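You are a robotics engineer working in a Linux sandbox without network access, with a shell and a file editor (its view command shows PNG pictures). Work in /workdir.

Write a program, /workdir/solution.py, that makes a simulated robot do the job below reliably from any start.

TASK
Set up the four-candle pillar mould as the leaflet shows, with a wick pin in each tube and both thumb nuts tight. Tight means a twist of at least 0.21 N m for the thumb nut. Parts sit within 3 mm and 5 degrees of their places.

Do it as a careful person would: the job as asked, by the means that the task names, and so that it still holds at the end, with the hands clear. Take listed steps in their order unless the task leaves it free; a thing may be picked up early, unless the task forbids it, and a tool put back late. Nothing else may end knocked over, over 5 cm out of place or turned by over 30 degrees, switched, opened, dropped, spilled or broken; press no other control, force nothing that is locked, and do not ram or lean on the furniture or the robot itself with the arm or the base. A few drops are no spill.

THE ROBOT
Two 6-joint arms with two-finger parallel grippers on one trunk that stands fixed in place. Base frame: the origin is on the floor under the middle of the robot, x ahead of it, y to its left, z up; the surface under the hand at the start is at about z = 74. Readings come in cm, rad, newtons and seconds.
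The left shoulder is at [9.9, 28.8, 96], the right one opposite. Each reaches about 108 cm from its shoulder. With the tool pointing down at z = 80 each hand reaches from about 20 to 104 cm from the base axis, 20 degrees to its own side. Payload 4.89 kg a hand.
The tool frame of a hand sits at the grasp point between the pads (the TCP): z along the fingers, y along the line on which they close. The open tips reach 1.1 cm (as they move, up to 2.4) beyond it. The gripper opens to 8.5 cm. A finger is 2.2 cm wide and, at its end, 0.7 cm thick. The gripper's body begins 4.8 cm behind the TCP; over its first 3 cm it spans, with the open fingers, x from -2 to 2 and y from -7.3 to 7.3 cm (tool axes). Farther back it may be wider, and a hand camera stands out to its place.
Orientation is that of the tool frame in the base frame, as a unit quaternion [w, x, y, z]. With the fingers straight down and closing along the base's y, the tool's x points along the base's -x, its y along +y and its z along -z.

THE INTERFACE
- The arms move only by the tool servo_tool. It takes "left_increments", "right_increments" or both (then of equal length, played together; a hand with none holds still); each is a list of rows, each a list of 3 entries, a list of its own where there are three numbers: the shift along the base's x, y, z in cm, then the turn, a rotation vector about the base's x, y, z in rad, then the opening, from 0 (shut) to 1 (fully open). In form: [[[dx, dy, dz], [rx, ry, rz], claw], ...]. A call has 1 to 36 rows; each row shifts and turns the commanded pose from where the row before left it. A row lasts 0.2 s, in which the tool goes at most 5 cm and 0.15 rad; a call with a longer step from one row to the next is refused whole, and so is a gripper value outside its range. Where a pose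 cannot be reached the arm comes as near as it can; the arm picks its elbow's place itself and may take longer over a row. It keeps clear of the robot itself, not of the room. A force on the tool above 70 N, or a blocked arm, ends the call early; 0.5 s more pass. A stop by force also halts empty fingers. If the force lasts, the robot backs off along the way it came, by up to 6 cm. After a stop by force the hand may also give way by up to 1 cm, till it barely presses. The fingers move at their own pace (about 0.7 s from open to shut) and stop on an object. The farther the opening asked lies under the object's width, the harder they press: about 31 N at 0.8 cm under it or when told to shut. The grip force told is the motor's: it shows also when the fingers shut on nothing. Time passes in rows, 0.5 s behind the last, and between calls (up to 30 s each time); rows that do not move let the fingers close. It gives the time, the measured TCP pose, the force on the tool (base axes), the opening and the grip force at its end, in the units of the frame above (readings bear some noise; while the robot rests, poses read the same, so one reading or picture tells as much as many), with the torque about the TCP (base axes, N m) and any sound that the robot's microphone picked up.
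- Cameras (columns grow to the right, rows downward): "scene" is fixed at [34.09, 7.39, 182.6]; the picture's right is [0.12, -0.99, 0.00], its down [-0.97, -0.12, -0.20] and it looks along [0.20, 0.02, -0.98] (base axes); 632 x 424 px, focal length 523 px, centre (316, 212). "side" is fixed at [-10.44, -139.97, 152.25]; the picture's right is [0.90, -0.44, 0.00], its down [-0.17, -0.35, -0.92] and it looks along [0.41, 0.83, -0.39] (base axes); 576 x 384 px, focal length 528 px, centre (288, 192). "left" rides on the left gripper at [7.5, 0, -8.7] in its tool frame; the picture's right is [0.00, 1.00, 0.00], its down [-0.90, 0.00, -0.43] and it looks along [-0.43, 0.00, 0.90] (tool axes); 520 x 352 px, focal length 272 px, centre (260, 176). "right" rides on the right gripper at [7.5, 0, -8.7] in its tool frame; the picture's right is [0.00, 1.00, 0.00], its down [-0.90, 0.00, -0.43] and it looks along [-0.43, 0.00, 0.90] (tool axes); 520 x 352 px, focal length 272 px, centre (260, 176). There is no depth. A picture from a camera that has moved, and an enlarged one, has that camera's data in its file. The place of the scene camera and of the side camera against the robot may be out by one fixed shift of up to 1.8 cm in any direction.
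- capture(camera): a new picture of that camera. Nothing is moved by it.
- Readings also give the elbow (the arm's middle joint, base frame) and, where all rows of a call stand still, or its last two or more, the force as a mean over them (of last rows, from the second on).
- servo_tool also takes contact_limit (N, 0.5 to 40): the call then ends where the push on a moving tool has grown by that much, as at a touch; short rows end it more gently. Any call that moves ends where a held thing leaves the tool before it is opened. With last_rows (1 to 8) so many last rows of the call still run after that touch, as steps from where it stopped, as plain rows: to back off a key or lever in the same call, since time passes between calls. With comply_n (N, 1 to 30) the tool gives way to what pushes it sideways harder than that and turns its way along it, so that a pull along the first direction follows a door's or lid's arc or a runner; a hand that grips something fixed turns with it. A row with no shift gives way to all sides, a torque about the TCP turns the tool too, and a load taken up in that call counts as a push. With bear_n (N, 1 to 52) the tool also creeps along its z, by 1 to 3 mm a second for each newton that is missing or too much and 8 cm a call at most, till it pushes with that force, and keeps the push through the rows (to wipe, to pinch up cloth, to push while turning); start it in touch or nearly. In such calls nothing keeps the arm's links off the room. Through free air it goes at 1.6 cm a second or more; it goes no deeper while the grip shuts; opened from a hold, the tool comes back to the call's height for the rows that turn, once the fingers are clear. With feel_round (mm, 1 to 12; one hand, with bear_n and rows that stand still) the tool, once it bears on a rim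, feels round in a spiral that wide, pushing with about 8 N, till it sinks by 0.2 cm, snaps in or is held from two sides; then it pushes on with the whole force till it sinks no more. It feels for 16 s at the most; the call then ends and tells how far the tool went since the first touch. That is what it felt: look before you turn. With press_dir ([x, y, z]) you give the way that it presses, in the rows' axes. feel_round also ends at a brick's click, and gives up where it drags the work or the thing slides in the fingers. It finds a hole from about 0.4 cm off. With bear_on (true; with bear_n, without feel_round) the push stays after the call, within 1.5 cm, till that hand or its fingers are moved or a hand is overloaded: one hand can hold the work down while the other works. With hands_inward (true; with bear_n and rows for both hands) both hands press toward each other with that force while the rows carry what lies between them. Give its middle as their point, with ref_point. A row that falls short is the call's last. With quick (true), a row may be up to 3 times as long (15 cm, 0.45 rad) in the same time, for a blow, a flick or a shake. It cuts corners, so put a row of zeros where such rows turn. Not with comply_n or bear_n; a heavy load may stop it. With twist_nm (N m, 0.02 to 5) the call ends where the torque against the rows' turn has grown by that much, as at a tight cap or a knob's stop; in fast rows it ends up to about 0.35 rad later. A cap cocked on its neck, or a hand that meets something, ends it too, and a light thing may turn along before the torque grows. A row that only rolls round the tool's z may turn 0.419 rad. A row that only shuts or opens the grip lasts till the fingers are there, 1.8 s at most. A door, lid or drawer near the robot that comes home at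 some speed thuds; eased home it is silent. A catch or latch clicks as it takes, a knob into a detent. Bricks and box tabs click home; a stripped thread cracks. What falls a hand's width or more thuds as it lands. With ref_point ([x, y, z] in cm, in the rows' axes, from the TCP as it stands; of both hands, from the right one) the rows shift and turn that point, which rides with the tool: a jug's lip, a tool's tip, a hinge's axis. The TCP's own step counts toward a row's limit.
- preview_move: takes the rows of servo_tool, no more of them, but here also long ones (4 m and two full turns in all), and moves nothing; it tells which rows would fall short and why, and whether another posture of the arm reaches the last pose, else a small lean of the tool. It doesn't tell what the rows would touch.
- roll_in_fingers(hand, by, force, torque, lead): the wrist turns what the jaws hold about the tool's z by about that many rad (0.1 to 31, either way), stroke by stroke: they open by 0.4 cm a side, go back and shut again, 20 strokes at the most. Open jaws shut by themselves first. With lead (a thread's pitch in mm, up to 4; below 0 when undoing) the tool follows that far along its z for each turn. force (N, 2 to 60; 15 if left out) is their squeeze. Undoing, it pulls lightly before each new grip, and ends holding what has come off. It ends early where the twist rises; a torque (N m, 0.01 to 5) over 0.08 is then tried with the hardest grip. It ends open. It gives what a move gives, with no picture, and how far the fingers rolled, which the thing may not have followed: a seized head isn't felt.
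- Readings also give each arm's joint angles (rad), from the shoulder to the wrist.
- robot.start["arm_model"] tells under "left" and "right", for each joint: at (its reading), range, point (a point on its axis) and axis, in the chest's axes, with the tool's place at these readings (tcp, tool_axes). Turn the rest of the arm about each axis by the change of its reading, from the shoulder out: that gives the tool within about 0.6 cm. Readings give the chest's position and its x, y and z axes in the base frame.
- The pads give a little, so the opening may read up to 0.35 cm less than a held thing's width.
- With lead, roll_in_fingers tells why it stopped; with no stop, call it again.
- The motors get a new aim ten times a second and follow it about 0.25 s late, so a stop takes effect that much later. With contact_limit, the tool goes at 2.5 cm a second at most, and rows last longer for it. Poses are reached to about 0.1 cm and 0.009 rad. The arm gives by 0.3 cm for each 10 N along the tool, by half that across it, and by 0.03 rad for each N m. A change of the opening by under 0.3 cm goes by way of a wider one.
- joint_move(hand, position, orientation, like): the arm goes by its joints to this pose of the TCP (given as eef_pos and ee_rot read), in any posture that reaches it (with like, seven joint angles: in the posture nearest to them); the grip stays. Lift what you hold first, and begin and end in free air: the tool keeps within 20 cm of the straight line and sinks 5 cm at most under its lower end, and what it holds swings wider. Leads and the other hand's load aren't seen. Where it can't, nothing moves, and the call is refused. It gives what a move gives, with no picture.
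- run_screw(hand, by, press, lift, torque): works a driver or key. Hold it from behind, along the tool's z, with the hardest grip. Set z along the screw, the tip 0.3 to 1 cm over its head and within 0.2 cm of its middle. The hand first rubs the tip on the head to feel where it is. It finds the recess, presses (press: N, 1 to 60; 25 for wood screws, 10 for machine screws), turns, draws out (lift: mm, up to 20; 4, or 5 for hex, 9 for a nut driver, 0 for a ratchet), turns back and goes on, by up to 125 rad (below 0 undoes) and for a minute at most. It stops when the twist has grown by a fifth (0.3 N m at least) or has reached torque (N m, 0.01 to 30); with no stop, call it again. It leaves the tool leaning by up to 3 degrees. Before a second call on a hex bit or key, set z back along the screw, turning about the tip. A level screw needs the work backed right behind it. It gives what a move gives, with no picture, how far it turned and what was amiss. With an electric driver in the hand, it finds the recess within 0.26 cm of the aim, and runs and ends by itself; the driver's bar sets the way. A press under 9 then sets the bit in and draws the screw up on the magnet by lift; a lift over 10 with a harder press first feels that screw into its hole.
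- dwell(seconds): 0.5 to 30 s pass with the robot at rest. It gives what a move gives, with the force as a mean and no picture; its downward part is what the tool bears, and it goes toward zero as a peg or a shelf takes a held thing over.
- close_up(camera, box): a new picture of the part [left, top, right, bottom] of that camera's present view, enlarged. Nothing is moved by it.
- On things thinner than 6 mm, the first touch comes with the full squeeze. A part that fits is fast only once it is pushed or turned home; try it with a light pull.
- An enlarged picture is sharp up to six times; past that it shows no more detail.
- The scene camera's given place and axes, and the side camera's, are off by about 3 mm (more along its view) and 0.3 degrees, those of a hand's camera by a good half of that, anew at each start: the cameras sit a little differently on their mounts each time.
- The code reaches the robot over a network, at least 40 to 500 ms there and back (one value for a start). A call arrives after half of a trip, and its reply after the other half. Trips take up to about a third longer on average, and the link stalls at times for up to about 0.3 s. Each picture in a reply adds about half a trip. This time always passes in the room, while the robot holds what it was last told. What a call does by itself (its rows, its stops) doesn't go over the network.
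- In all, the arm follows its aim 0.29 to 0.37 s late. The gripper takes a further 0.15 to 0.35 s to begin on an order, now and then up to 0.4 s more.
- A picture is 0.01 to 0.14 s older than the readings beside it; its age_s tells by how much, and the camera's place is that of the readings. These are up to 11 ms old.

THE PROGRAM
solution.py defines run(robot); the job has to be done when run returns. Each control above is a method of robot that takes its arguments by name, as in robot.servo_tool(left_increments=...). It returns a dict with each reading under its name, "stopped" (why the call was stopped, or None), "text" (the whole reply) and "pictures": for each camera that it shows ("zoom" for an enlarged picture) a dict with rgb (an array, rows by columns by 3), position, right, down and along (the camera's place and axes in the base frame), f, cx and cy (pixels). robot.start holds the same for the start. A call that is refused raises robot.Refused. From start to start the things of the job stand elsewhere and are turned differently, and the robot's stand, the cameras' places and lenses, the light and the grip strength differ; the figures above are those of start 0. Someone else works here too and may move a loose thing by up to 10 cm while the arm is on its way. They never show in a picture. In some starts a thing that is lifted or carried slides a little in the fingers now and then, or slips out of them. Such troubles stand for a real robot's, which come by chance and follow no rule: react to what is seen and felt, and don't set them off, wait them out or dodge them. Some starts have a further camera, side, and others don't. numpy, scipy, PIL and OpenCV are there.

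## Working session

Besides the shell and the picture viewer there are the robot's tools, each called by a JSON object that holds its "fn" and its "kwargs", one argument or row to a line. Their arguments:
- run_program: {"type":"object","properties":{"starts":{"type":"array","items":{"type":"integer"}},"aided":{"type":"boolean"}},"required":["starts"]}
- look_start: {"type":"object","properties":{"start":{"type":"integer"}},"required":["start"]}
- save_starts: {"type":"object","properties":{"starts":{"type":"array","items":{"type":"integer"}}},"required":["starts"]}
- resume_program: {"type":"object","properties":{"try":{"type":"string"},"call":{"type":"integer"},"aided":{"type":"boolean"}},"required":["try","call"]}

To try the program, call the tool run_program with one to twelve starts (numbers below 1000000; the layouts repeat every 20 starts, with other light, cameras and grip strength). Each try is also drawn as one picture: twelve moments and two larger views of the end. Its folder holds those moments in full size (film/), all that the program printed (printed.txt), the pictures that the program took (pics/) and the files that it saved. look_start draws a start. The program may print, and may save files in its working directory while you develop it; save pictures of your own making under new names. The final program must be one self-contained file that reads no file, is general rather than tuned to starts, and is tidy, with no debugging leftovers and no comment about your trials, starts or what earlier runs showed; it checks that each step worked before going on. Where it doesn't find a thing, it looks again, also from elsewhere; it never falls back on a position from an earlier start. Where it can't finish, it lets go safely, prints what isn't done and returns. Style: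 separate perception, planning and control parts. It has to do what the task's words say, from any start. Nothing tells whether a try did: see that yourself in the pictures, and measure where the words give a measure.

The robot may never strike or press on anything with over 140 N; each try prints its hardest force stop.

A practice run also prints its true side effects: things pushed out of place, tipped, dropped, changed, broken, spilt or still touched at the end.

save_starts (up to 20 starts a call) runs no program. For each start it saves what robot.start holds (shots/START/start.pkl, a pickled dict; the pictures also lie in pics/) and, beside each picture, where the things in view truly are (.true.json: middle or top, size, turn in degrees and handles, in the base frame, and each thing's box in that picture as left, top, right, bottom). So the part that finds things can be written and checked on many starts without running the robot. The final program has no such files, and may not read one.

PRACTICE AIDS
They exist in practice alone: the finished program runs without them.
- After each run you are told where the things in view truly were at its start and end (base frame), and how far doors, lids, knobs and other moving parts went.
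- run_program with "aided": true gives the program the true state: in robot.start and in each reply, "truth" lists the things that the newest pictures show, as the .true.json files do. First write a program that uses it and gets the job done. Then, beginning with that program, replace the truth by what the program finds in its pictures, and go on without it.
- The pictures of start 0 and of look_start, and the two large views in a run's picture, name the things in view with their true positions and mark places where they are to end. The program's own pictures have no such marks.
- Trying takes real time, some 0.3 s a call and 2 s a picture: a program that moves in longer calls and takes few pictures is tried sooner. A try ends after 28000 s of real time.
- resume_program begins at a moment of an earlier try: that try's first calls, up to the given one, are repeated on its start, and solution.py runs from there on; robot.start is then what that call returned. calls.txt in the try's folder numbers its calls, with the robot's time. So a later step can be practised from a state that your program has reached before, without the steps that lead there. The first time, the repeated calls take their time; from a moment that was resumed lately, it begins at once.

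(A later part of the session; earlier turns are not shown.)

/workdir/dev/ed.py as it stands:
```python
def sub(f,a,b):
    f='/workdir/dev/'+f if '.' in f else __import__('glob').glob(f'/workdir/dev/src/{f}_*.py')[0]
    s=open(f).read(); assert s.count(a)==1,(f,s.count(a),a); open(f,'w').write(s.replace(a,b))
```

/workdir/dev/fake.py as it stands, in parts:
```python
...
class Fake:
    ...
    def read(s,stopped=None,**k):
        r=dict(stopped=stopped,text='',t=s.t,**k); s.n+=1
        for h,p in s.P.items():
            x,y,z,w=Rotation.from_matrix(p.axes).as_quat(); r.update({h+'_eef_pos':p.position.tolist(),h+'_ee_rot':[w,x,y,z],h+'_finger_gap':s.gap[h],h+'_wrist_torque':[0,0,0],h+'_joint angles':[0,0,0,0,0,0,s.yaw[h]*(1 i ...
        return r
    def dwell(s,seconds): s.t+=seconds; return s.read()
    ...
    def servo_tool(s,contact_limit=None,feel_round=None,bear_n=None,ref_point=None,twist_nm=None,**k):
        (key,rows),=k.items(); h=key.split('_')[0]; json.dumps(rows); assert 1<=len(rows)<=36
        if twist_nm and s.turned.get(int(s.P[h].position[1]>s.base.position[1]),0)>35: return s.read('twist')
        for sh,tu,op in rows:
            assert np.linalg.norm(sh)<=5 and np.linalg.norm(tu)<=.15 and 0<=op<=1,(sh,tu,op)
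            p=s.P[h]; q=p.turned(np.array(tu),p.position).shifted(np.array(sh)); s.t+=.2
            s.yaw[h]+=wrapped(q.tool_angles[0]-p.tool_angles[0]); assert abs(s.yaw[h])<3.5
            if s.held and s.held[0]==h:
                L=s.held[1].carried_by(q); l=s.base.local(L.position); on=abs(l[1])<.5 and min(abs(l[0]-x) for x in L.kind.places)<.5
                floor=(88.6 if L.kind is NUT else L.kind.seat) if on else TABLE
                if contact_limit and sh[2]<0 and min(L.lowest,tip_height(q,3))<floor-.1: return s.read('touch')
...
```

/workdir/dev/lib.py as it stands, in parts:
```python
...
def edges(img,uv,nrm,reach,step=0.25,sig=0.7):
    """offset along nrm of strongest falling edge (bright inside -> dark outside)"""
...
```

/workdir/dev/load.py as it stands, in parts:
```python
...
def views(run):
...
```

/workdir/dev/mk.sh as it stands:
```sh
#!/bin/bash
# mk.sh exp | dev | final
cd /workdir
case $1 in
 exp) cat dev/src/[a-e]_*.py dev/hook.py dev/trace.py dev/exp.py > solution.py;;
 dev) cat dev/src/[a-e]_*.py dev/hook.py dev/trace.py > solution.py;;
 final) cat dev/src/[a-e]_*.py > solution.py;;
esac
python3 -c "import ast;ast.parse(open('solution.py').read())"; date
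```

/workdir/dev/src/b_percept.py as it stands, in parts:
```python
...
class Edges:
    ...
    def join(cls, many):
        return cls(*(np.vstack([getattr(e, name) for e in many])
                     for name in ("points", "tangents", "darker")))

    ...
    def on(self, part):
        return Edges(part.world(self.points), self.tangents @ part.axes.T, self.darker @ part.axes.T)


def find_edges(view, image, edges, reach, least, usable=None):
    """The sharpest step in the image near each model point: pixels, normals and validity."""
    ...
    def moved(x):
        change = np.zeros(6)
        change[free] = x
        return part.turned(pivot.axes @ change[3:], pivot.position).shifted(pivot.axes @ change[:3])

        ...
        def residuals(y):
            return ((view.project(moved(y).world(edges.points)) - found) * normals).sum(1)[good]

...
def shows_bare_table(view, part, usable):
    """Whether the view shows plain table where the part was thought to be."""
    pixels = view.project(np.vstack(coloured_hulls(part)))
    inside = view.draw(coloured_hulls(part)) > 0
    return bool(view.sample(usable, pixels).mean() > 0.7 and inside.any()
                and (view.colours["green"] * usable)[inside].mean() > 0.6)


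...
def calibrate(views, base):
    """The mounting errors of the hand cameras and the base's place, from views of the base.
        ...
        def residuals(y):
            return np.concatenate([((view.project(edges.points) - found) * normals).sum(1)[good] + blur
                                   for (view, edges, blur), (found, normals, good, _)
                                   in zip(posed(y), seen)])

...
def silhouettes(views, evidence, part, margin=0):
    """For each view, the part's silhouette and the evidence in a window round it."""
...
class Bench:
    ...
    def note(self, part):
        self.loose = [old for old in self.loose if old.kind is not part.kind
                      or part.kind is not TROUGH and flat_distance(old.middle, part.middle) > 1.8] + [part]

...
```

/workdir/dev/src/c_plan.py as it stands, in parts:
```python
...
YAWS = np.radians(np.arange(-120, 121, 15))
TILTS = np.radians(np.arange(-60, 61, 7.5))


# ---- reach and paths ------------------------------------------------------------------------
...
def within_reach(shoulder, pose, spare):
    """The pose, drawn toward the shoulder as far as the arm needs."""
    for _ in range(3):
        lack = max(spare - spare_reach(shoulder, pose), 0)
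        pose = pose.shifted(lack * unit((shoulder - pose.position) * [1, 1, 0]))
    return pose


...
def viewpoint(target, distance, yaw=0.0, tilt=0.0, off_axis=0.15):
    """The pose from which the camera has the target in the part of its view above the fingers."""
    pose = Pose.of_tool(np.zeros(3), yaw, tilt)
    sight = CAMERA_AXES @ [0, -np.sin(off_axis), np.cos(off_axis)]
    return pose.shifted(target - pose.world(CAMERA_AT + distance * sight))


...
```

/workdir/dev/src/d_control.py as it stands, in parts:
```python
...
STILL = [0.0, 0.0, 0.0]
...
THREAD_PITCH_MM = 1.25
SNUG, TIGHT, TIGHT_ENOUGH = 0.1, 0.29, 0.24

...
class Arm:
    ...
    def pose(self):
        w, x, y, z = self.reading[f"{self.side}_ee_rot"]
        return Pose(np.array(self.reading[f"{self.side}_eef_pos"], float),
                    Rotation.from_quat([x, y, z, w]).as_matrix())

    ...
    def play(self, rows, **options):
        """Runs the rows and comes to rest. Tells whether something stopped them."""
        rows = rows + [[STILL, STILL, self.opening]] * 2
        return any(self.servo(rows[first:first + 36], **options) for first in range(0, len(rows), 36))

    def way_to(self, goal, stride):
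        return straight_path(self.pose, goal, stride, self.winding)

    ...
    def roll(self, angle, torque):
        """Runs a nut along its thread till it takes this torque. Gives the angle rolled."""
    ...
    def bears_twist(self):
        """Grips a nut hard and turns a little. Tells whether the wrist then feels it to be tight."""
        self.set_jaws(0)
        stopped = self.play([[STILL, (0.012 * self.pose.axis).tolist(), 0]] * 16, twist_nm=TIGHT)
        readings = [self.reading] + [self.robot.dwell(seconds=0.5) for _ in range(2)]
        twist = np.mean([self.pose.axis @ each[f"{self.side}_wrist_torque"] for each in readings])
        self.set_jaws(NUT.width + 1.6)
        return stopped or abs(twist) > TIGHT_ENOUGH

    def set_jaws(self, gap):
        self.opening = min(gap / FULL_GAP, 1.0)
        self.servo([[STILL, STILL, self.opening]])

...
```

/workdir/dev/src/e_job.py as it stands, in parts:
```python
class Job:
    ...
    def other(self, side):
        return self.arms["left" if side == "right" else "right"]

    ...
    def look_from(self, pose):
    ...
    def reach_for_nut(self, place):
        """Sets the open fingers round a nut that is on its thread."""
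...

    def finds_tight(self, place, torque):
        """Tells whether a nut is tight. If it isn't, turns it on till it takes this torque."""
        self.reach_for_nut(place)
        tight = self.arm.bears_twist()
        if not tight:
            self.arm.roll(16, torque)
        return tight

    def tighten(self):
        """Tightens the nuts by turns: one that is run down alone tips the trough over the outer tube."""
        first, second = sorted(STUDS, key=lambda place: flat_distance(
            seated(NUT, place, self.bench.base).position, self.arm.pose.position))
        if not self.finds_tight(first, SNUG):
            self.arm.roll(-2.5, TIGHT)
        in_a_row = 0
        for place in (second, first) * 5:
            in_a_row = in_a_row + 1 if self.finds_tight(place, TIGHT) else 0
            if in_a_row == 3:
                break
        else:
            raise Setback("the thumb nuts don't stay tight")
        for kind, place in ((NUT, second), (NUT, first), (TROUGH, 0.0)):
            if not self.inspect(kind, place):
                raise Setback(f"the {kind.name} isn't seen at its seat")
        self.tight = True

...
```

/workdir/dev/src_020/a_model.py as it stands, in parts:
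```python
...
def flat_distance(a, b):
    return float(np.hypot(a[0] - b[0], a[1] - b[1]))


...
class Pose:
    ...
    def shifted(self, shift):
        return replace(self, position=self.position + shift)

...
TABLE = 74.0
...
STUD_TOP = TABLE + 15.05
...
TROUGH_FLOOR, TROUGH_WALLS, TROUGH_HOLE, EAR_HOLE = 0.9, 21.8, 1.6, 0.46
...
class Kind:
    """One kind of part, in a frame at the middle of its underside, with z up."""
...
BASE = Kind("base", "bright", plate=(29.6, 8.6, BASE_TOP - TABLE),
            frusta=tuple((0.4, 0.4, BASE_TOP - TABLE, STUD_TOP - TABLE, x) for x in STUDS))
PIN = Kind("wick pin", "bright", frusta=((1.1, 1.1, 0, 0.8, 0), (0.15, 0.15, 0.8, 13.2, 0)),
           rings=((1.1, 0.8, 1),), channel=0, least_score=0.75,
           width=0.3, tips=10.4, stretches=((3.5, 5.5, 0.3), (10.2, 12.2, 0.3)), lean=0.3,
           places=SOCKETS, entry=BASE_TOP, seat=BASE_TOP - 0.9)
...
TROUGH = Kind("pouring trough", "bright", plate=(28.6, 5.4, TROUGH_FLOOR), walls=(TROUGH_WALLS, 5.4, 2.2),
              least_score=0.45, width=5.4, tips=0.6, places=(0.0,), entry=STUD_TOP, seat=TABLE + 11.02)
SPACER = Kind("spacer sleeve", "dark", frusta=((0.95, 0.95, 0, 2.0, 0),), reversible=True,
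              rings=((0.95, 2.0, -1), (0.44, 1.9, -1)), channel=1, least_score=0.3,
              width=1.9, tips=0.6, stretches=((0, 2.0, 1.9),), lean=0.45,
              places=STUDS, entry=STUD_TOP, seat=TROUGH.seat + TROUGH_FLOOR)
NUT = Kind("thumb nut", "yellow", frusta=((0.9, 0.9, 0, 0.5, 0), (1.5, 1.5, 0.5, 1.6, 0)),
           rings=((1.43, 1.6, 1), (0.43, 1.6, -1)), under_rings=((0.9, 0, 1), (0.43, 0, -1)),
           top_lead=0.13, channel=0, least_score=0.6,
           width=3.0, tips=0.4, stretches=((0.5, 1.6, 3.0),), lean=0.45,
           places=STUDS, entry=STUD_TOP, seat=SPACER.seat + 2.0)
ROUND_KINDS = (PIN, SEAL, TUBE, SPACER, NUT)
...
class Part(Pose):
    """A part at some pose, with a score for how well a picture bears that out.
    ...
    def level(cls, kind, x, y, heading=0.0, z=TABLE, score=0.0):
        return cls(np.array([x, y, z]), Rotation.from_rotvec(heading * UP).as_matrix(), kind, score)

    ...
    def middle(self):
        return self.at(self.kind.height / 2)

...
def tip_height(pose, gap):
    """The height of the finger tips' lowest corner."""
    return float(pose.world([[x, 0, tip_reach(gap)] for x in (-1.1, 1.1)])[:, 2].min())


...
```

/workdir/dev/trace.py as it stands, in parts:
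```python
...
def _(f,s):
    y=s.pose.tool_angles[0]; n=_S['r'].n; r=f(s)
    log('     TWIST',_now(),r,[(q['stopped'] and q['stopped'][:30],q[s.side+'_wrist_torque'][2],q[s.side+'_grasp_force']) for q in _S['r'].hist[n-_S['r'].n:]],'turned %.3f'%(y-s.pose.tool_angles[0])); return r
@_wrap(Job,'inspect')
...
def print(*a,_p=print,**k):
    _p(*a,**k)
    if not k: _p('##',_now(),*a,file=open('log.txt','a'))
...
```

```bash
cd /workdir/dev; ls ../runs/022_start52 | head -20; python3 - <<'EOF'
from ed import sub
sub('d','SNUG, TIGHT, TIGHT_ENOUGH = 0.1, 0.29, 0.24','SNUG, TIGHT = 0.1, 0.32')
sub('d','''        """Grips a nut hard and turns a little. Tells whether the wrist then feels it to be tight."""
        self.set_jaws(0)
        stopped = self.play([[STILL, (0.012 * self.pose.axis).tolist(), 0]] * 16, twist_nm=TIGHT)
        readings = [self.reading] + [self.robot.dwell(seconds=0.5) for _ in range(2)]
        twist = np.mean([self.pose.axis @ each[f"{self.side}_wrist_torque"] for each in readings])
        self.set_jaws(NUT.width + 1.6)
        return stopped or abs(twist) > TIGHT_ENOUGH
''','''        """Grips a nut hard and turns slowly by one of its facets. Tells whether it held against that."""
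        self.set_jaws(0)
        self.play([[STILL, (0.018 * self.pose.axis).tolist(), 0]] * 34, twist_nm=TIGHT)
        held = "torque grew" in (self.reading["stopped"] or "")
        self.set_jaws(NUT.width + 1.6)
        return held
''')
sub('e','''    def finds_tight(self, place, torque):
        """Tells whether a nut is tight. If it isn't, turns it on till it takes this torque."""''','''    def finds_tight(self, place):
        """Tells whether a nut is tight, and turns it on if it isn't."""''')
sub('e','self.arm.roll(16, torque)','self.arm.roll(16, TIGHT)')
sub('e','''        if not self.finds_tight(first, SNUG):
''','''        self.reach_for_nut(first)
        if self.arm.roll(16, SNUG) > 1:
''')
sub('e','self.finds_tight(place, TIGHT)','self.finds_tight(place)')
sub('fake.py',"s.read('twist')","s.read('the torque grew')")
sub('trace.py',"q[s.side+'_grasp_force'])","q[s.side+'_grasp_force'],q[s.side+'_finger_gap'])")
EOF
for s in 52 21 34 27; do echo == $s; grep -v "TWIST\|ROLL\|roll_in\| base \|level\|torque grew" ../runs/022_start$s/log.txt | sed 's/np.float64//g' | cut -c1-170 | awk '/spacer/{f=1} f' | head -60; done
```

```text
calls.txt
film
film.png
log.txt
pics
printed.txt
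rec.pkl
solution.py
== 52
[307 737.7] TAKE spacer sleeve right [63.8 -8.1 75.0] 0.57  ang [0 0] room 0.87 gap 3.7 
     got gap 1.87 N 26.8 held [-0.15 -0.00 3.07] [0.00 0.00 -1.00]
     touch [322 786.4] tcp [72.96 -18.94 88.98] goal z 88.69 foot [-12.78 0.04 85.91] F [0.3, -0.6, 1.5] (0.15, 3)
     IN [322 786.4] -12.8 foot [-12.78 0.04 85.91]
     inspect True [73.0 -18.8 86.9] 
[328 810.4] TAKE spacer sleeve right [65.4 -1.3 75.0] 0.60  ang [0 -15] room 2.00 gap 4.3 
     got gap 1.84 N 26.9 held [0.38 0.00 2.78] [-0.26 -0.00 -0.97]
     touch [339 847.2] tcp [57.67 -2.02 76.79] goal z 75.98 foot [4.00 14.99 74.01] F [-0.7, -0.1, 0.7] (0.15, 3)
     release ang [-0 -15] slant 0 low 74.00
     SETDOWN [343 847.2] [58.0 -2.0 75.0] 
[345 847.2] TAKE spacer sleeve right [58.1 -1.9 75.0] 0.67  ang [0 0] room 2.00 gap 3.7 
     got gap 1.89 N 26.6 held [-0.01 0.00 3.11] [-0.01 -0.00 -1.00]
     touch [359 889.3] tcp [72.98 6.84 91.97] goal z 91.46 foot [12.76 0.05 88.86] F [-0.1, 0.2, 0.4] (0.15, 3)
   [360 t=894.8] servo_tool stopped in row 2 (right hand): it sank and bears again, or is held fro ['the right tool went since the first touch: [0.0, -0.06, -2.95]']
     feel_round [360 894.8] foot [12.74 0.04 85.89] F [0.6, 0.1, 0.8]
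     IN [360 894.8] 12.8 foot [12.74 0.04 85.89]
     inspect True [73.0 6.9 86.9] 
[366 894.8] TAKE thumb nut right [60.7 -24.3 74.8] 0.79  ang [0 0] room 2.00 gap 4.8 
     got gap 2.93 N 26.9 held [0.14 -0.00 2.89] [-0.01 0.00 -1.00]
     touch [380 940.0] tcp [72.99 -18.65 91.54] goal z 91.24 foot [-12.74 0.00 88.65] F [-0.2, 0.7, -0.6] (0.15, 3)
     spin [381 945.6] foot [-12.83 0.00 88.53] F [0.6, -0.6, 4.3]
     touch [382 947.0] tcp [72.91 -19.02 91.42] goal z 91.92 foot [-12.83 0.00 88.53] F [1.5, -2.4, 0.8] (0.1, 3)
     IN [382 947.0] -12.8 foot [-12.83 0.00 88.53]
[387 1049.2] TAKE thumb nut right [56.7 -36.4 74.8] 0.91  ang [0 0] room 2.00 gap 4.8 
     got gap 2.93 N 27.0 held [-0.03 -0.00 2.92] [0.00 0.00 -1.00]
     touch [400 1088.1] tcp [73.02 6.80 91.55] goal z 91.27 foot [12.78 0.00 88.63] F [0.0, 0.1, -0.4] (0.15, 3)
     spin [401 1093.7] foot [12.66 0.04 88.57] F [0.2, -2.8, 4.2]
     touch [402 1095.7] tcp [73.01 6.75 91.49] goal z 91.99 foot [12.67 0.04 88.57] F [0.5, -0.7, -1.4] (0.1, 3)
     IN [402 1095.7] 12.8 foot [12.67 0.04 88.57]
## [529 1603.2] Trying again: the thumb nuts don't stay tight.
## [655 1895.2] Trying again: the thumb nuts don't stay tight.
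## [782 2196.8] Trying again: the thumb nuts don't stay tight.
## [782 2196.8] Stopping: too many steps went wrong. Not done: tightening the thumb nuts.
END [784 2203.5] real 5875
== 21
[306 705.3] TAKE spacer sleeve right [52.3 15.3 75.0] 0.57  ang [0 0] room 2.00 gap 3.7 
     got gap 1.88 N 30.6 held [0.00 -0.00 3.00] [-0.00 0.00 -1.00]
     touch [321 752.3] tcp [68.07 -13.73 90.81] goal z 89.62 foot [-12.78 0.05 87.81] F [0.1, 0.3, -0.1] (0.3, 3)
   [322 t=757.3] servo_tool stopped in row 2 (right hand): it sank and bears again, or is held fro ['the right tool went since the first touch: [-0.02, 0.02, -1.33]']
     feel_round [322 757.3] foot [-12.78 0.04 85.90] F [0.1, 0.0, 0.1]
     IN [322 757.3] -12.8 foot [-12.78 0.04 85.90]
     inspect True [68.1 -13.8 86.9] 
[328 757.3] TAKE spacer sleeve right [65.6 -20.6 75.0] 0.58  ang [45 0] room 0.39 gap 3.7 
     got gap 1.85 N 31.1 held [0.04 -0.00 3.05] [0.00 0.00 -1.00]
     touch [340 798.9] tcp [67.99 11.82 91.95] goal z 91.40 foot [12.78 0.05 88.90] F [-0.1, 0.6, 0.2] (0.15, 3)
   [341 t=804.9] servo_tool stopped in row 2 (right hand): it sank and bears again, or is held fro ['the right tool went since the first touch: [0.01, -0.07, -3.0]']
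     feel_round [341 804.9] foot [12.65 0.06 85.90] F [-0.6, -0.1, 0.5]
     IN [341 804.9] 12.8 foot [12.65 0.06 85.90]
     inspect True [68.0 11.9 86.9] 
[347 804.9] TAKE thumb nut right [72.3 -21.5 74.8] 0.98  ang [-15 0] room 1.13 gap 4.8 
     got gap 2.92 N 31.2 held [0.04 -0.00 2.82] [-0.00 0.00 -1.00]
     touch [360 848.2] tcp [68.13 -13.74 91.71] goal z 91.17 foot [-12.78 -0.07 88.89] F [-0.3, -1.2, -0.5] (0.15, 3)
   [361 t=856.1] servo_tool stopped in row 2 (right hand): it sank and bears again, or is held fro ['the right tool went since the first touch: [-0.08, 0.01, -0.28]']
     feel_round [361 856.1] foot [-12.78 0.06 88.62] F [-0.4, -0.7, -0.2]
     spin [362 861.8] foot [-12.87 0.06 88.52] F [-2.3, -3.4, 2.3]
     touch [363 863.7] tcp [68.03 -13.88 91.34] goal z 91.84 foot [-12.87 0.06 88.52] F [-0.3, -0.2, -1.0] (0.1, 3)
     IN [363 863.7] -12.8 foot [-12.87 0.06 88.52]
[368 968.5] TAKE thumb nut right [48.3 -29.9 74.8] 0.61  ang [0 0] room 2.00 gap 4.8 
     got gap 2.96 N 31.1 held [-0.02 0.00 2.78] [0.01 -0.00 -1.00]
     touch [382 1007.1] tcp [68.04 11.88 91.39] goal z 91.13 foot [12.80 0.01 88.61] F [-0.3, 0.9, -1.1] (0.15, 3)
     spin [383 1012.7] foot [12.59 0.05 88.51] F [-2.8, -6.0, 2.8]
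     touch [384 1014.0] tcp [68.02 11.72 91.29] goal z 91.79 foot [12.58 0.04 88.51] F [-1.6, -3.5, 1.1] (0.1, 3)
     IN [384 1014.0] 12.8 foot [12.58 0.04 88.51]
## [509 1546.8] Trying again: the thumb nuts don't stay tight.
     inspect True [68.0 -13.8 88.7] 
     inspect True [68.1 11.8 88.7] 
     inspect True [68.1 -1.0 86.1] 
END [559 1666.7] real 4400
== 34
[316 707.7] TAKE spacer sleeve right [75.8 -22.5 75.0] 0.64  ang [0 0] room 2.00 gap 3.7 
     got gap 1.83 N 36.9 held [0.05 0.00 3.01] [-0.01 -0.00 -1.00]
     touch [330 751.8] tcp [62.47 -13.70 89.91] goal z 89.63 foot [-12.81 -0.03 86.90] F [0.9, -0.9, -0.5] (0.3, 3)
   [331 t=759.5] servo_tool stopped in row 2 (right hand): it sank and bears again, or is held fro ['the right tool went since the first touch: [0.07, -0.09, 0.01]']
     feel_round [331 759.5] foot [-12.89 -0.08 85.89] F [0.2, 1.7, 0.5]
     IN [331 759.5] -12.8 foot [-12.89 -0.08 85.89]
     inspect True [62.5 -13.7 86.9] 
[337 759.5] TAKE spacer sleeve right [52.5 2.0 75.0] 0.62  ang [-15 0] room 1.22 gap 3.7 
     got gap 1.85 N 36.7 held [0.11 -0.00 3.05] [-0.00 0.00 -1.00]
     touch [349 799.3] tcp [62.77 11.74 91.88] goal z 91.40 foot [12.83 0.02 88.83] F [0.4, 0.5, -0.1] (0.15, 3)
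   [350 t=820.2] servo_tool None ['the right tool went since the first touch: [-0.24, -0.09, 0.0]']
     feel_round [350 820.2] foot [12.75 0.30 85.90] F [0.6, 2.2, 3.7]
     IN [350 820.2] 12.8 foot [12.75 0.30 85.90]
     inspect True [62.5 11.8 86.9] 
[356 820.2] TAKE thumb nut right [50.1 -3.4 74.8] 0.98  ang [0 0] room 2.00 gap 4.8 
     got gap 2.98 N 37.0 held [0.01 0.00 2.85] [0.00 -0.00 -1.00]
     touch [368 860.4] tcp [62.43 -13.85 91.49] goal z 91.20 foot [-12.82 0.00 88.64] F [0.2, -0.1, -0.1] (0.15, 3)
     spin [369 865.9] foot [-12.84 0.00 88.58] F [0.3, -0.7, 2.8]
     touch [370 867.8] tcp [62.44 -13.89 91.43] goal z 91.93 foot [-12.84 0.01 88.58] F [-1.9, 0.3, -0.2] (0.1, 3)
     IN [370 867.8] -12.8 foot [-12.84 0.01 88.58]
[375 969.4] TAKE thumb nut right [46.9 -31.1 74.8] 0.97  ang [0 0] room 2.00 gap 4.8 
     got gap 2.97 N 36.8 held [-0.07 -0.00 2.84] [0.01 0.00 -1.00]
   [382 t=995.1] servo_tool stopped in row 16 (right hand): the held thing left the tool; the comm []
## [383 996.8] Trying again: the thumb nut slipped out of the fingers.
[388 996.8] TAKE thumb nut right [50.0 -1.8 74.8] 0.95  ang [0 0] room 2.00 gap 4.8 
## [394 1021.9] Trying again: the fingers missed the thumb nut.
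   round [397 1021.9] thumb nut [50.0 -1.8 74.0] {}
[401 1021.9] TAKE thumb nut right [44.9 3.1 74.8] 0.97  ang [0 0] room 2.00 gap 4.8 
     got gap 3.02 N 36.5 held [0.05 0.00 2.85] [0.00 -0.00 -1.00]
     touch [413 1061.4] tcp [62.54 11.75 91.52] goal z 91.20 foot [12.73 -0.02 88.67] F [0.2, 0.5, 0.2] (0.15, 3)
     spin [414 1066.9] foot [12.76 -0.03 88.60] F [0.2, 0.3, 2.1]
     touch [415 1068.7] tcp [62.54 11.69 91.45] goal z 91.95 foot [12.76 -0.03 88.60] F [0.4, -0.8, -0.2] (0.1, 3)
     IN [415 1068.7] 12.8 foot [12.76 -0.03 88.60]
     inspect True [62.4 -13.8 88.7] 
     inspect True [62.5 11.8 88.7] 
     inspect True [62.4 -1.0 86.1] 
END [513 1481.5] real 3625
== 27
[328 793.7] TAKE spacer sleeve right [51.7 -14.4 75.0] 0.54  ang [0 0] room 2.00 gap 3.7 
     got gap 1.88 N 42.1 held [-0.00 0.00 2.94] [-0.00 -0.00 -1.00]
     touch [341 838.2] tcp [68.01 -18.71 91.79] goal z 91.29 foot [-12.73 0.01 88.85] F [-0.5, 0.4, -0.6] (0.15, 3)
   [342 t=843.5] servo_tool stopped in row 2 (right hand): it sank and bears again, or is held fro ['the right tool went since the first touch: [-0.04, -0.04, -2.94]']
     feel_round [342 843.5] foot [-12.80 0.03 85.90] F [-0.3, -0.6, 1.5]
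     IN [342 843.5] -12.8 foot [-12.80 0.03 85.90]
     inspect True [68.0 -18.8 86.9] 
[348 843.5] TAKE spacer sleeve right [53.3 -33.9 75.0] 0.48  ang [0 0] room 2.00 gap 3.7 
     got gap 1.83 N 41.8 held [0.14 0.00 2.91] [0.00 -0.00 -1.00]
     touch [362 889.0] tcp [68.01 6.72 91.74] goal z 91.26 foot [12.77 -0.02 88.83] F [0.6, -0.3, -0.6] (0.15, 3)
   [363 t=897.0] servo_tool stopped in row 2 (right hand): it sank and bears again, or is held fro ['the right tool went since the first touch: [-0.01, -0.11, 0.01]']
     feel_round [363 897.0] foot [12.64 -0.00 85.91] F [0.6, 0.5, -0.2]
     IN [363 897.0] 12.8 foot [12.64 -0.00 85.91]
     inspect True [68.0 6.9 86.9] 
[369 897.0] TAKE thumb nut right [54.4 -7.1 74.8] 0.98  ang [0 0] room 2.00 gap 4.8 
     got gap 2.92 N 41.8 held [0.13 0.00 2.89] [-0.00 -0.00 -1.00]
     touch [385 945.5] tcp [68.01 -18.70 91.52] goal z 91.24 foot [-12.85 0.03 88.63] F [-0.6, 0.9, 0.2] (0.15, 3)
     spin [386 951.2] foot [-12.82 0.05 88.57] F [0.5, -0.3, 2.3]
     touch [387 953.1] tcp [67.94 -18.92 91.46] goal z 91.96 foot [-12.82 0.05 88.57] F [-1.5, -0.2, -0.3] (0.1, 3)
     IN [387 953.1] -12.8 foot [-12.82 0.05 88.57]
[392 1056.5] TAKE thumb nut right [85.2 -37.1 74.8] 0.95  ang [0 0] room 2.00 gap 4.8 
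     got gap 2.91 N 41.6 held [0.03 -0.00 2.80] [-0.01 0.00 -1.00]
   [398 t=1080.9] servo_tool stopped in row 8 (right hand): the held thing left the tool; the comma []
## [399 1082.8] Trying again: the thumb nut slipped out of the fingers.
   round [402 1082.8] thumb nut [85.2 -37.1 74.0] {}
     stray [408 1082.8] ('[85.15 -32.84 74.80]', '[0.00 -0.00 -1.00]', '0.85', '')
[410 1117.9] TAKE thumb nut right [85.1 -32.8 74.8] 0.85 stray ang [0 0] room 2.00 gap 5.4 
     got gap 2.94 N 41.8 held [0.01 0.00 1.00] [0.00 -0.00 1.00]
     HANDED [423 1163.9] left 2.87 [0.15 -0.00 1.36] [-0.70 0.00 -0.71]
     touch [428 1186.3] tcp [54.27 2.07 76.57] goal z 75.72 foot [7.97 13.15 74.36] F [0.1, 0.9, -0.5] (0.15, 3)
     release ang [0 -38] slant 7 low 74.25
     SETDOWN [432 1186.3] [54.9 2.1 75.2] 
[434 1186.3] TAKE thumb nut left [54.8 2.1 74.8] 0.97  ang [0 0] room 2.00 gap 4.8 
     got gap 2.91 N 41.9 held [-0.04 0.00 2.82] [-0.01 -0.00 -1.00]
     touch [447 1228.0] tcp [67.92 6.72 91.68] goal z 91.17 foot [12.74 0.01 88.86] F [0.0, -0.1, 0.3] (0.15, 3)
   [448 t=1234.0] servo_tool stopped in row 2 (left hand): it sank and bears again, or is held from ['the left tool went since the first touch: [-0.1, 0.05, 0.06]']
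     feel_round [448 1234.0] foot [12.74 0.06 88.67] F [5.0, -1.2, -0.7]
     spin [449 1239.7] foot [12.77 0.05 88.52] F [4.0, -0.6, 2.3]
     touch [450 1241.7] tcp [67.87 6.87 91.33] goal z 91.84 foot [12.77 0.03 88.51] F [1.3, 1.2, -1.0] (0.1, 3)
     IN [450 1241.7] 12.8 foot [12.77 0.03 88.51]
     inspect True [67.9 -18.7 88.7] 
     inspect True [67.9 6.9 88.7] 
     inspect True [67.9 -5.9 86.1] 
END [582 1747.2] real 4198
```

View /workdir/runs/022_start27/film.png

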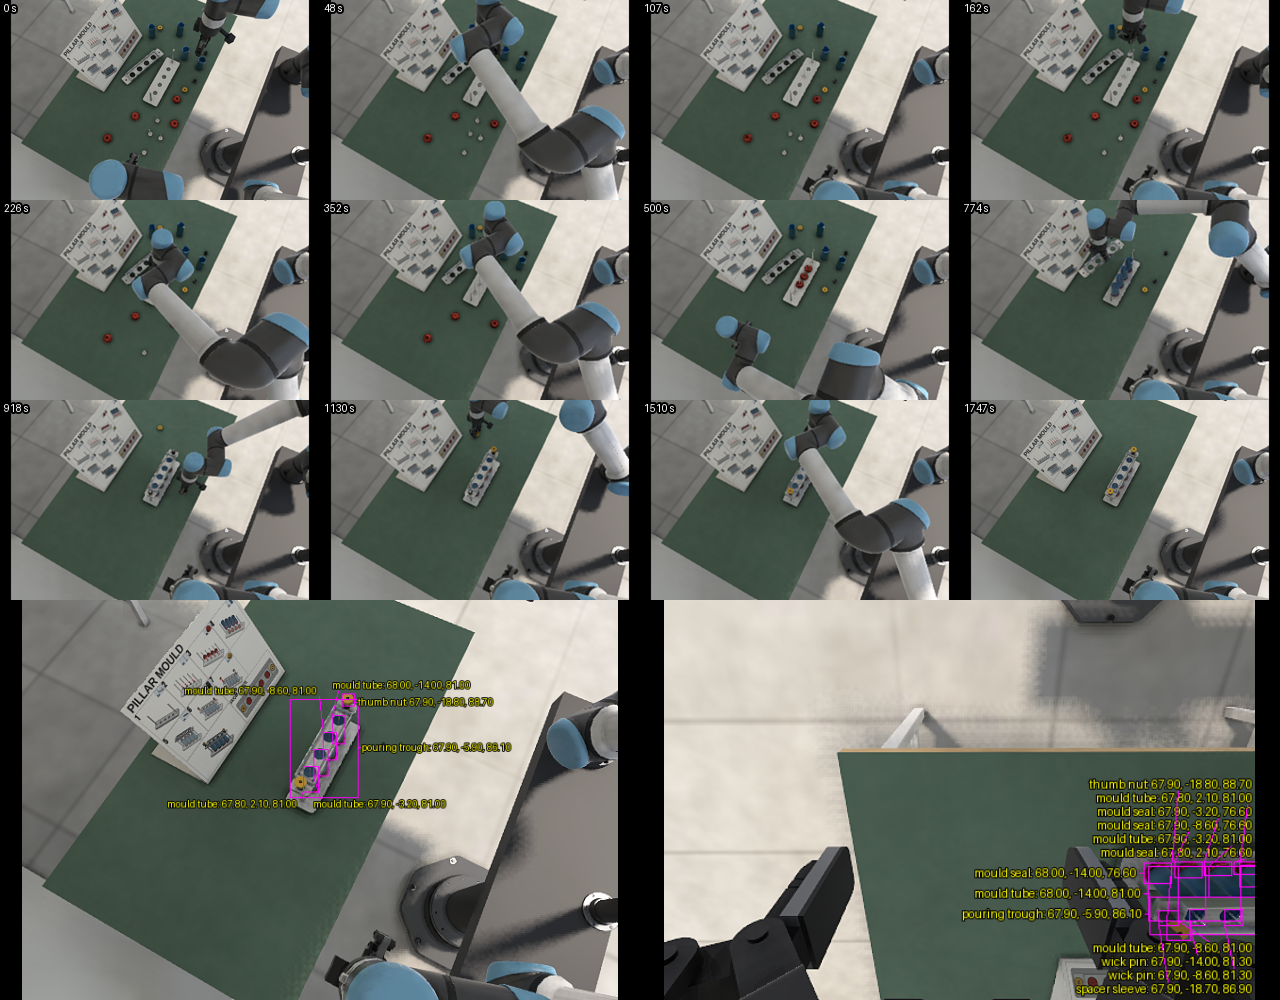

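```bash
cd /workdir/dev; awk 'length>105{print FILENAME":"FNR": "length": "$0}' src/*.py; cat > unused.py <<'EOF'
import ast,glob,collections
s=''.join(open(f).read() for f in sorted(glob.glob('/workdir/dev/src/[a-e]_*.py'))); t=ast.parse(s)
use=collections.Counter()
for n in ast.walk(t):
    if isinstance(n,ast.Name) and isinstance(n.ctx,ast.Load): use[n.id]+=1
    if isinstance(n,ast.Attribute) and isinstance(n.ctx,ast.Load): use[n.attr]+=1
for n in ast.walk(t):
    names=[]
    if isinstance(n,(ast.FunctionDef,ast.ClassDef)): names=[n.name]
    if isinstance(n,ast.Name) and isinstance(n.ctx,ast.Store): names=[n.id]
    if isinstance(n,ast.Attribute) and isinstance(n.ctx,ast.Store): names=[n.attr]
    if isinstance(n,ast.alias): names=[n.asname or n.name]
    for x in names:
        if not use[x] and x not in('_','__init__','run'): print('unused',x,getattr(n,'lineno',0))
    if isinstance(n,ast.FunctionDef):
        loc={m.id for m in ast.walk(n) if isinstance(m,ast.Name) and isinstance(m.ctx,ast.Load)}
        for a in [a.arg for a in n.args.args]+[m.id for m in ast.walk(n) if isinstance(m,ast.Name) and isinstance(m.ctx,ast.Store)]:
            if a not in loc and a not in('self','_','cls'): print('unused local',a,n.name)
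EOF
python3 unused.py; grep -n "calibrate(\|error" src/*.py
```

```text
src/a_model.py:188: 106: TROUGH = Kind("pouring trough", "bright", plate=(28.6, 5.4, TROUGH_FLOOR), walls=(TROUGH_WALLS, 5.4, 2.2),
src/b_percept.py:195: 106:         found, normals, good, visible = find_edges(view, image, edges.on(moved(x)), within, least, usable)
src/b_percept.py:315: 106:             apart = all(flat_distance(part.position, other.position) > 2 * kind.radius for other in found)
src/b_percept.py:410: 111:     alike = [part for part in known if kind in (PIN, part.kind) or kind is SPACER and part.kind in ROUND_KINDS]
src/b_percept.py:456: 108:         return (sum(float((inside * window).sum()) for inside, window in silhouettes(views, evidence, part))
src/b_percept.py:580: 108:     """The base, the parts that are home on it, those still loose, and points where a finger was stopped."""
src/b_percept.py:614: 107:                       or part.kind is not TROUGH and flat_distance(old.middle, part.middle) > 1.8] + [part]
src/b_percept.py:636: 106:         if min(plate.score, self.base.score) < 0.4 or flat_distance(plate.position, before.position) > 15:
src/b_percept.py:643: 108:         self.loose = [part for part in self.loose if part.stray or not shows_bare_table(view, part, usable)]
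src/c_plan.py:262: 107:     return pose.shifted(np.r_[spot[:2] - part.middle[:2], TABLE - min(part.lowest, tip_height(pose, gap))])
src/d_control.py:101: 106:         way = [within_reach(self.shoulder, pose, self.reach_margin) for pose in self.way_to(goal, stride)]
src/e_job.py:64: 106:             of_table[side] = [self.look_from(viewpoint(centre + [-8, 33 * outward, 0], 47, 0, 0.1, 0.25))]
src/e_job.py:121: 106:         for grid in (product((-12, 8), (-45, -15, 15, 45)), product((-16, 2, 16), (-55, -28, 0, 28, 55))):
src/b_percept.py:14:    """A picture of a hand camera, with the camera's place corrected by its mounting error."""
src/b_percept.py:374:def calibrate(views, base):
src/b_percept.py:375:    """The mounting errors of the hand cameras and the base's place, from views of the base.
src/b_percept.py:401:    error = float(np.median(np.abs(residuals(x))))
src/b_percept.py:402:    return dict(zip(hands, x[3:].reshape(-1, 7)[:, :6])), Part.level(BASE, *x[:3]), error
src/c_plan.py:319:        error = wrapped(2 * (target.heading - held.carried_by(pose).heading)) / 2
src/c_plan.py:320:        pose = pose.turned(error * UP, pose.position)
src/e_job.py:68:        mounts, bench.base, _ = calibrate(of_base, bench.base)
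```

```bash
cd /workdir/dev; cat > tmp.py <<'EOF'
exec(open("load.py").read())
for run in sorted(glob.glob('../runs/02[02]_*')):
    V=views(run); S=[v for v in V.values() if v.label in('survey','<listcomp>')]
    o={h:[v for v in S if v.rec['h']==h][1:] for h in('right','left')}
    b=S[0].bench.base
    m,base,e=calibrate(o,b)
    print(run,[len(x) for x in o.values()],round(e,3),(base.position-b.position)[:2], round(np.degrees(base.heading),2))
    o['left'][1].told_position+=[1.5,2,0]; o['left'][2].told_position+=[1.5,2,0]; o['left'][3].told_position+=[1.5,2,0]
    m,base2,e=calibrate(o,b); print('    moved',round(e,3),(base2.position-base.position)[:2],m['left'][:3])
EOF
python3 tmp.py
```

```text
../runs/020_start25 [4, 4] 0.126 [-0.134  0.118] 90.07
    moved 0.122 [-0.007 -0.016] [0.015 0.04  0.421]
../runs/020_start28 [4, 4] 0.09 [0.003 0.183] 90.02
    moved 0.079 [-0.01  -0.006] [ 0.012  0.033 -0.028]
../runs/020_start32 [4, 4] 0.11 [-0.082  0.335] 90.02
    moved 0.097 [-0.001 -0.034] [-0.021  0.093 -0.087]
../runs/020_start36 [4, 4] 0.096 [-0.31  0.09] 89.82
    moved 0.09 [-0.     0.011] [-0.121 -0.001 -0.255]
../runs/022_start21 [4, 4] 0.123 [0.149 0.003] 90.2
    moved 0.108 [0.007 0.01 ] [0.066 0.042 0.312]
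../runs/022_start27 [4, 4] 0.11 [-0.19   0.027] 89.96
    moved 0.099 [-0.009  0.006] [0.029 0.041 0.193]
../runs/022_start34 [4, 4] 0.106 [0.095 0.039] 89.89
    moved 0.099 [-0.011 -0.014] [0.04  0.097 0.203]
../runs/022_start52 [4, 4] 0.122 [ 0.009 -0.166] 90.04
    moved 0.135 [0.005 0.006] [-0.081  0.225  0.403]
```

```bash
cd /workdir/dev; python3 - <<'EOF'
from ed import sub
sub('a','''TROUGH = Kind("pouring trough", "bright", plate=(28.6, 5.4, TROUGH_FLOOR), walls=(TROUGH_WALLS, 5.4, 2.2),
              least_score=0.45, width=5.4, tips=0.6, places=(0.0,), entry=STUD_TOP, seat=TABLE + 11.02)''',
'''TROUGH = Kind("pouring trough", "bright", plate=(28.6, 5.4, TROUGH_FLOOR),
              walls=(TROUGH_WALLS, 5.4, 2.2), least_score=0.45, width=5.4, tips=0.6,
              places=(0.0,), entry=STUD_TOP, seat=TABLE + 11.02)''')
sub('b','''        found, normals, good, visible = find_edges(view, image, edges.on(moved(x)), within, least, usable)''',
'''        placed = edges.on(moved(x))
        found, normals, good, visible = find_edges(view, image, placed, within, least, usable)''')
sub('b','''            apart = all(flat_distance(part.position, other.position) > 2 * kind.radius for other in found)''',
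'''            apart = all(flat_distance(part.position, old.position) > 2 * kind.radius for old in found)''')
sub('b','''    alike = [part for part in known if kind in (PIN, part.kind) or kind is SPACER and part.kind in ROUND_KINDS]''',
'''    alike = [part for part in known
             if kind in (PIN, part.kind) or (kind is SPACER and part.kind in ROUND_KINDS)]''')
sub('b','''        return (sum(float((inside * window).sum()) for inside, window in silhouettes(views, evidence, part))
                - 300 * max(TABLE - 0.1 - part.lowest, 0))''','''        sums = [float((inside * window).sum()) for inside, window in silhouettes(views, evidence, part)]
        return sum(sums) - 300 * max(TABLE - 0.1 - part.lowest, 0)''')
sub('b','''    """The base, the parts that are home on it, those still loose, and points where a finger was stopped."""''',
'''    """The base, the parts that are home on it, those still loose, and where a finger was stopped."""''')
sub('b','''        self.loose = [old for old in self.loose if old.kind is not part.kind
                      or part.kind is not TROUGH and flat_distance(old.middle, part.middle) > 1.8] + [part]''',
'''        """Enters a sighting in place of any earlier one of the same part."""
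        apart = np.inf if part.kind is TROUGH else 1.8
        self.loose = [old for old in self.loose
                      if old.kind is not part.kind or flat_distance(old.middle, part.middle) > apart]
        self.loose.append(part)''')
sub('b','''        if min(plate.score, self.base.score) < 0.4 or flat_distance(plate.position, before.position) > 15:''',
'''        shift = flat_distance(plate.position, before.position)
        if min(plate.score, self.base.score) < 0.4 or shift > 15:''')
sub('b','''        self.loose = [part for part in self.loose if part.stray or not shows_bare_table(view, part, usable)]''',
'''        self.loose = [part for part in self.loose
                      if part.stray or not shows_bare_table(view, part, usable)]''')
sub('b','''    error = float(np.median(np.abs(residuals(x))))
    return dict(zip(hands, x[3:].reshape(-1, 7)[:, :6])), Part.level(BASE, *x[:3]), error''',
'''    return dict(zip(hands, x[3:].reshape(-1, 7)[:, :6])), Part.level(BASE, *x[:3])''')
sub('e','mounts, bench.base, _ = calibrate','mounts, bench.base = calibrate')
sub('c','''    return pose.shifted(np.r_[spot[:2] - part.middle[:2], TABLE - min(part.lowest, tip_height(pose, gap))])''',
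'''    lowest = min(part.lowest, tip_height(pose, gap))
    return pose.shifted(np.r_[spot[:2] - part.middle[:2], TABLE - lowest])''')
sub('d','''        way = [within_reach(self.shoulder, pose, self.reach_margin) for pose in self.way_to(goal, stride)]''',
'''        way = [within_reach(self.shoulder, pose, self.reach_margin)
               for pose in self.way_to(goal, stride)]''')
sub('e','''            of_table[side] = [self.look_from(viewpoint(centre + [-8, 33 * outward, 0], 47, 0, 0.1, 0.25))]''',
'''            aside = centre + [-8, 33 * outward, 0]
            of_table[side] = [self.look_from(viewpoint(aside, 47, 0, 0.1, 0.25))]''')
sub('e','''        for grid in (product((-12, 8), (-45, -15, 15, 45)), product((-16, 2, 16), (-55, -28, 0, 28, 55))):
            spots += sorted((bench.base.position + [x, y, 0] for x, y in grid),''','''        for grid in SEARCH_GRIDS:
            spots += sorted((bench.base.position + [x, y, 0] for x, y in product(*grid)),''')
sub('c','''TILTS = np.radians(np.arange(-60, 61, 7.5))
''','''TILTS = np.radians(np.arange(-60, 61, 7.5))
SEARCH_GRIDS = (((-12, 8), (-45, -15, 15, 45)), ((-16, 2, 16), (-55, -28, 0, 28, 55)))
''')
EOF
awk 'length>105{print FILENAME":"FNR": "length": "$0}' src/*.py; python3 unused.py; python3 fake.py 0.02 3 | tail -2; ./mk.sh dev
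```

```text
Trying again: the spacer sleeve slipped out of the fingers.
== layout 3 home 17 calls 491 t 1269 real 49
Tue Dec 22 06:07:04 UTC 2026
```

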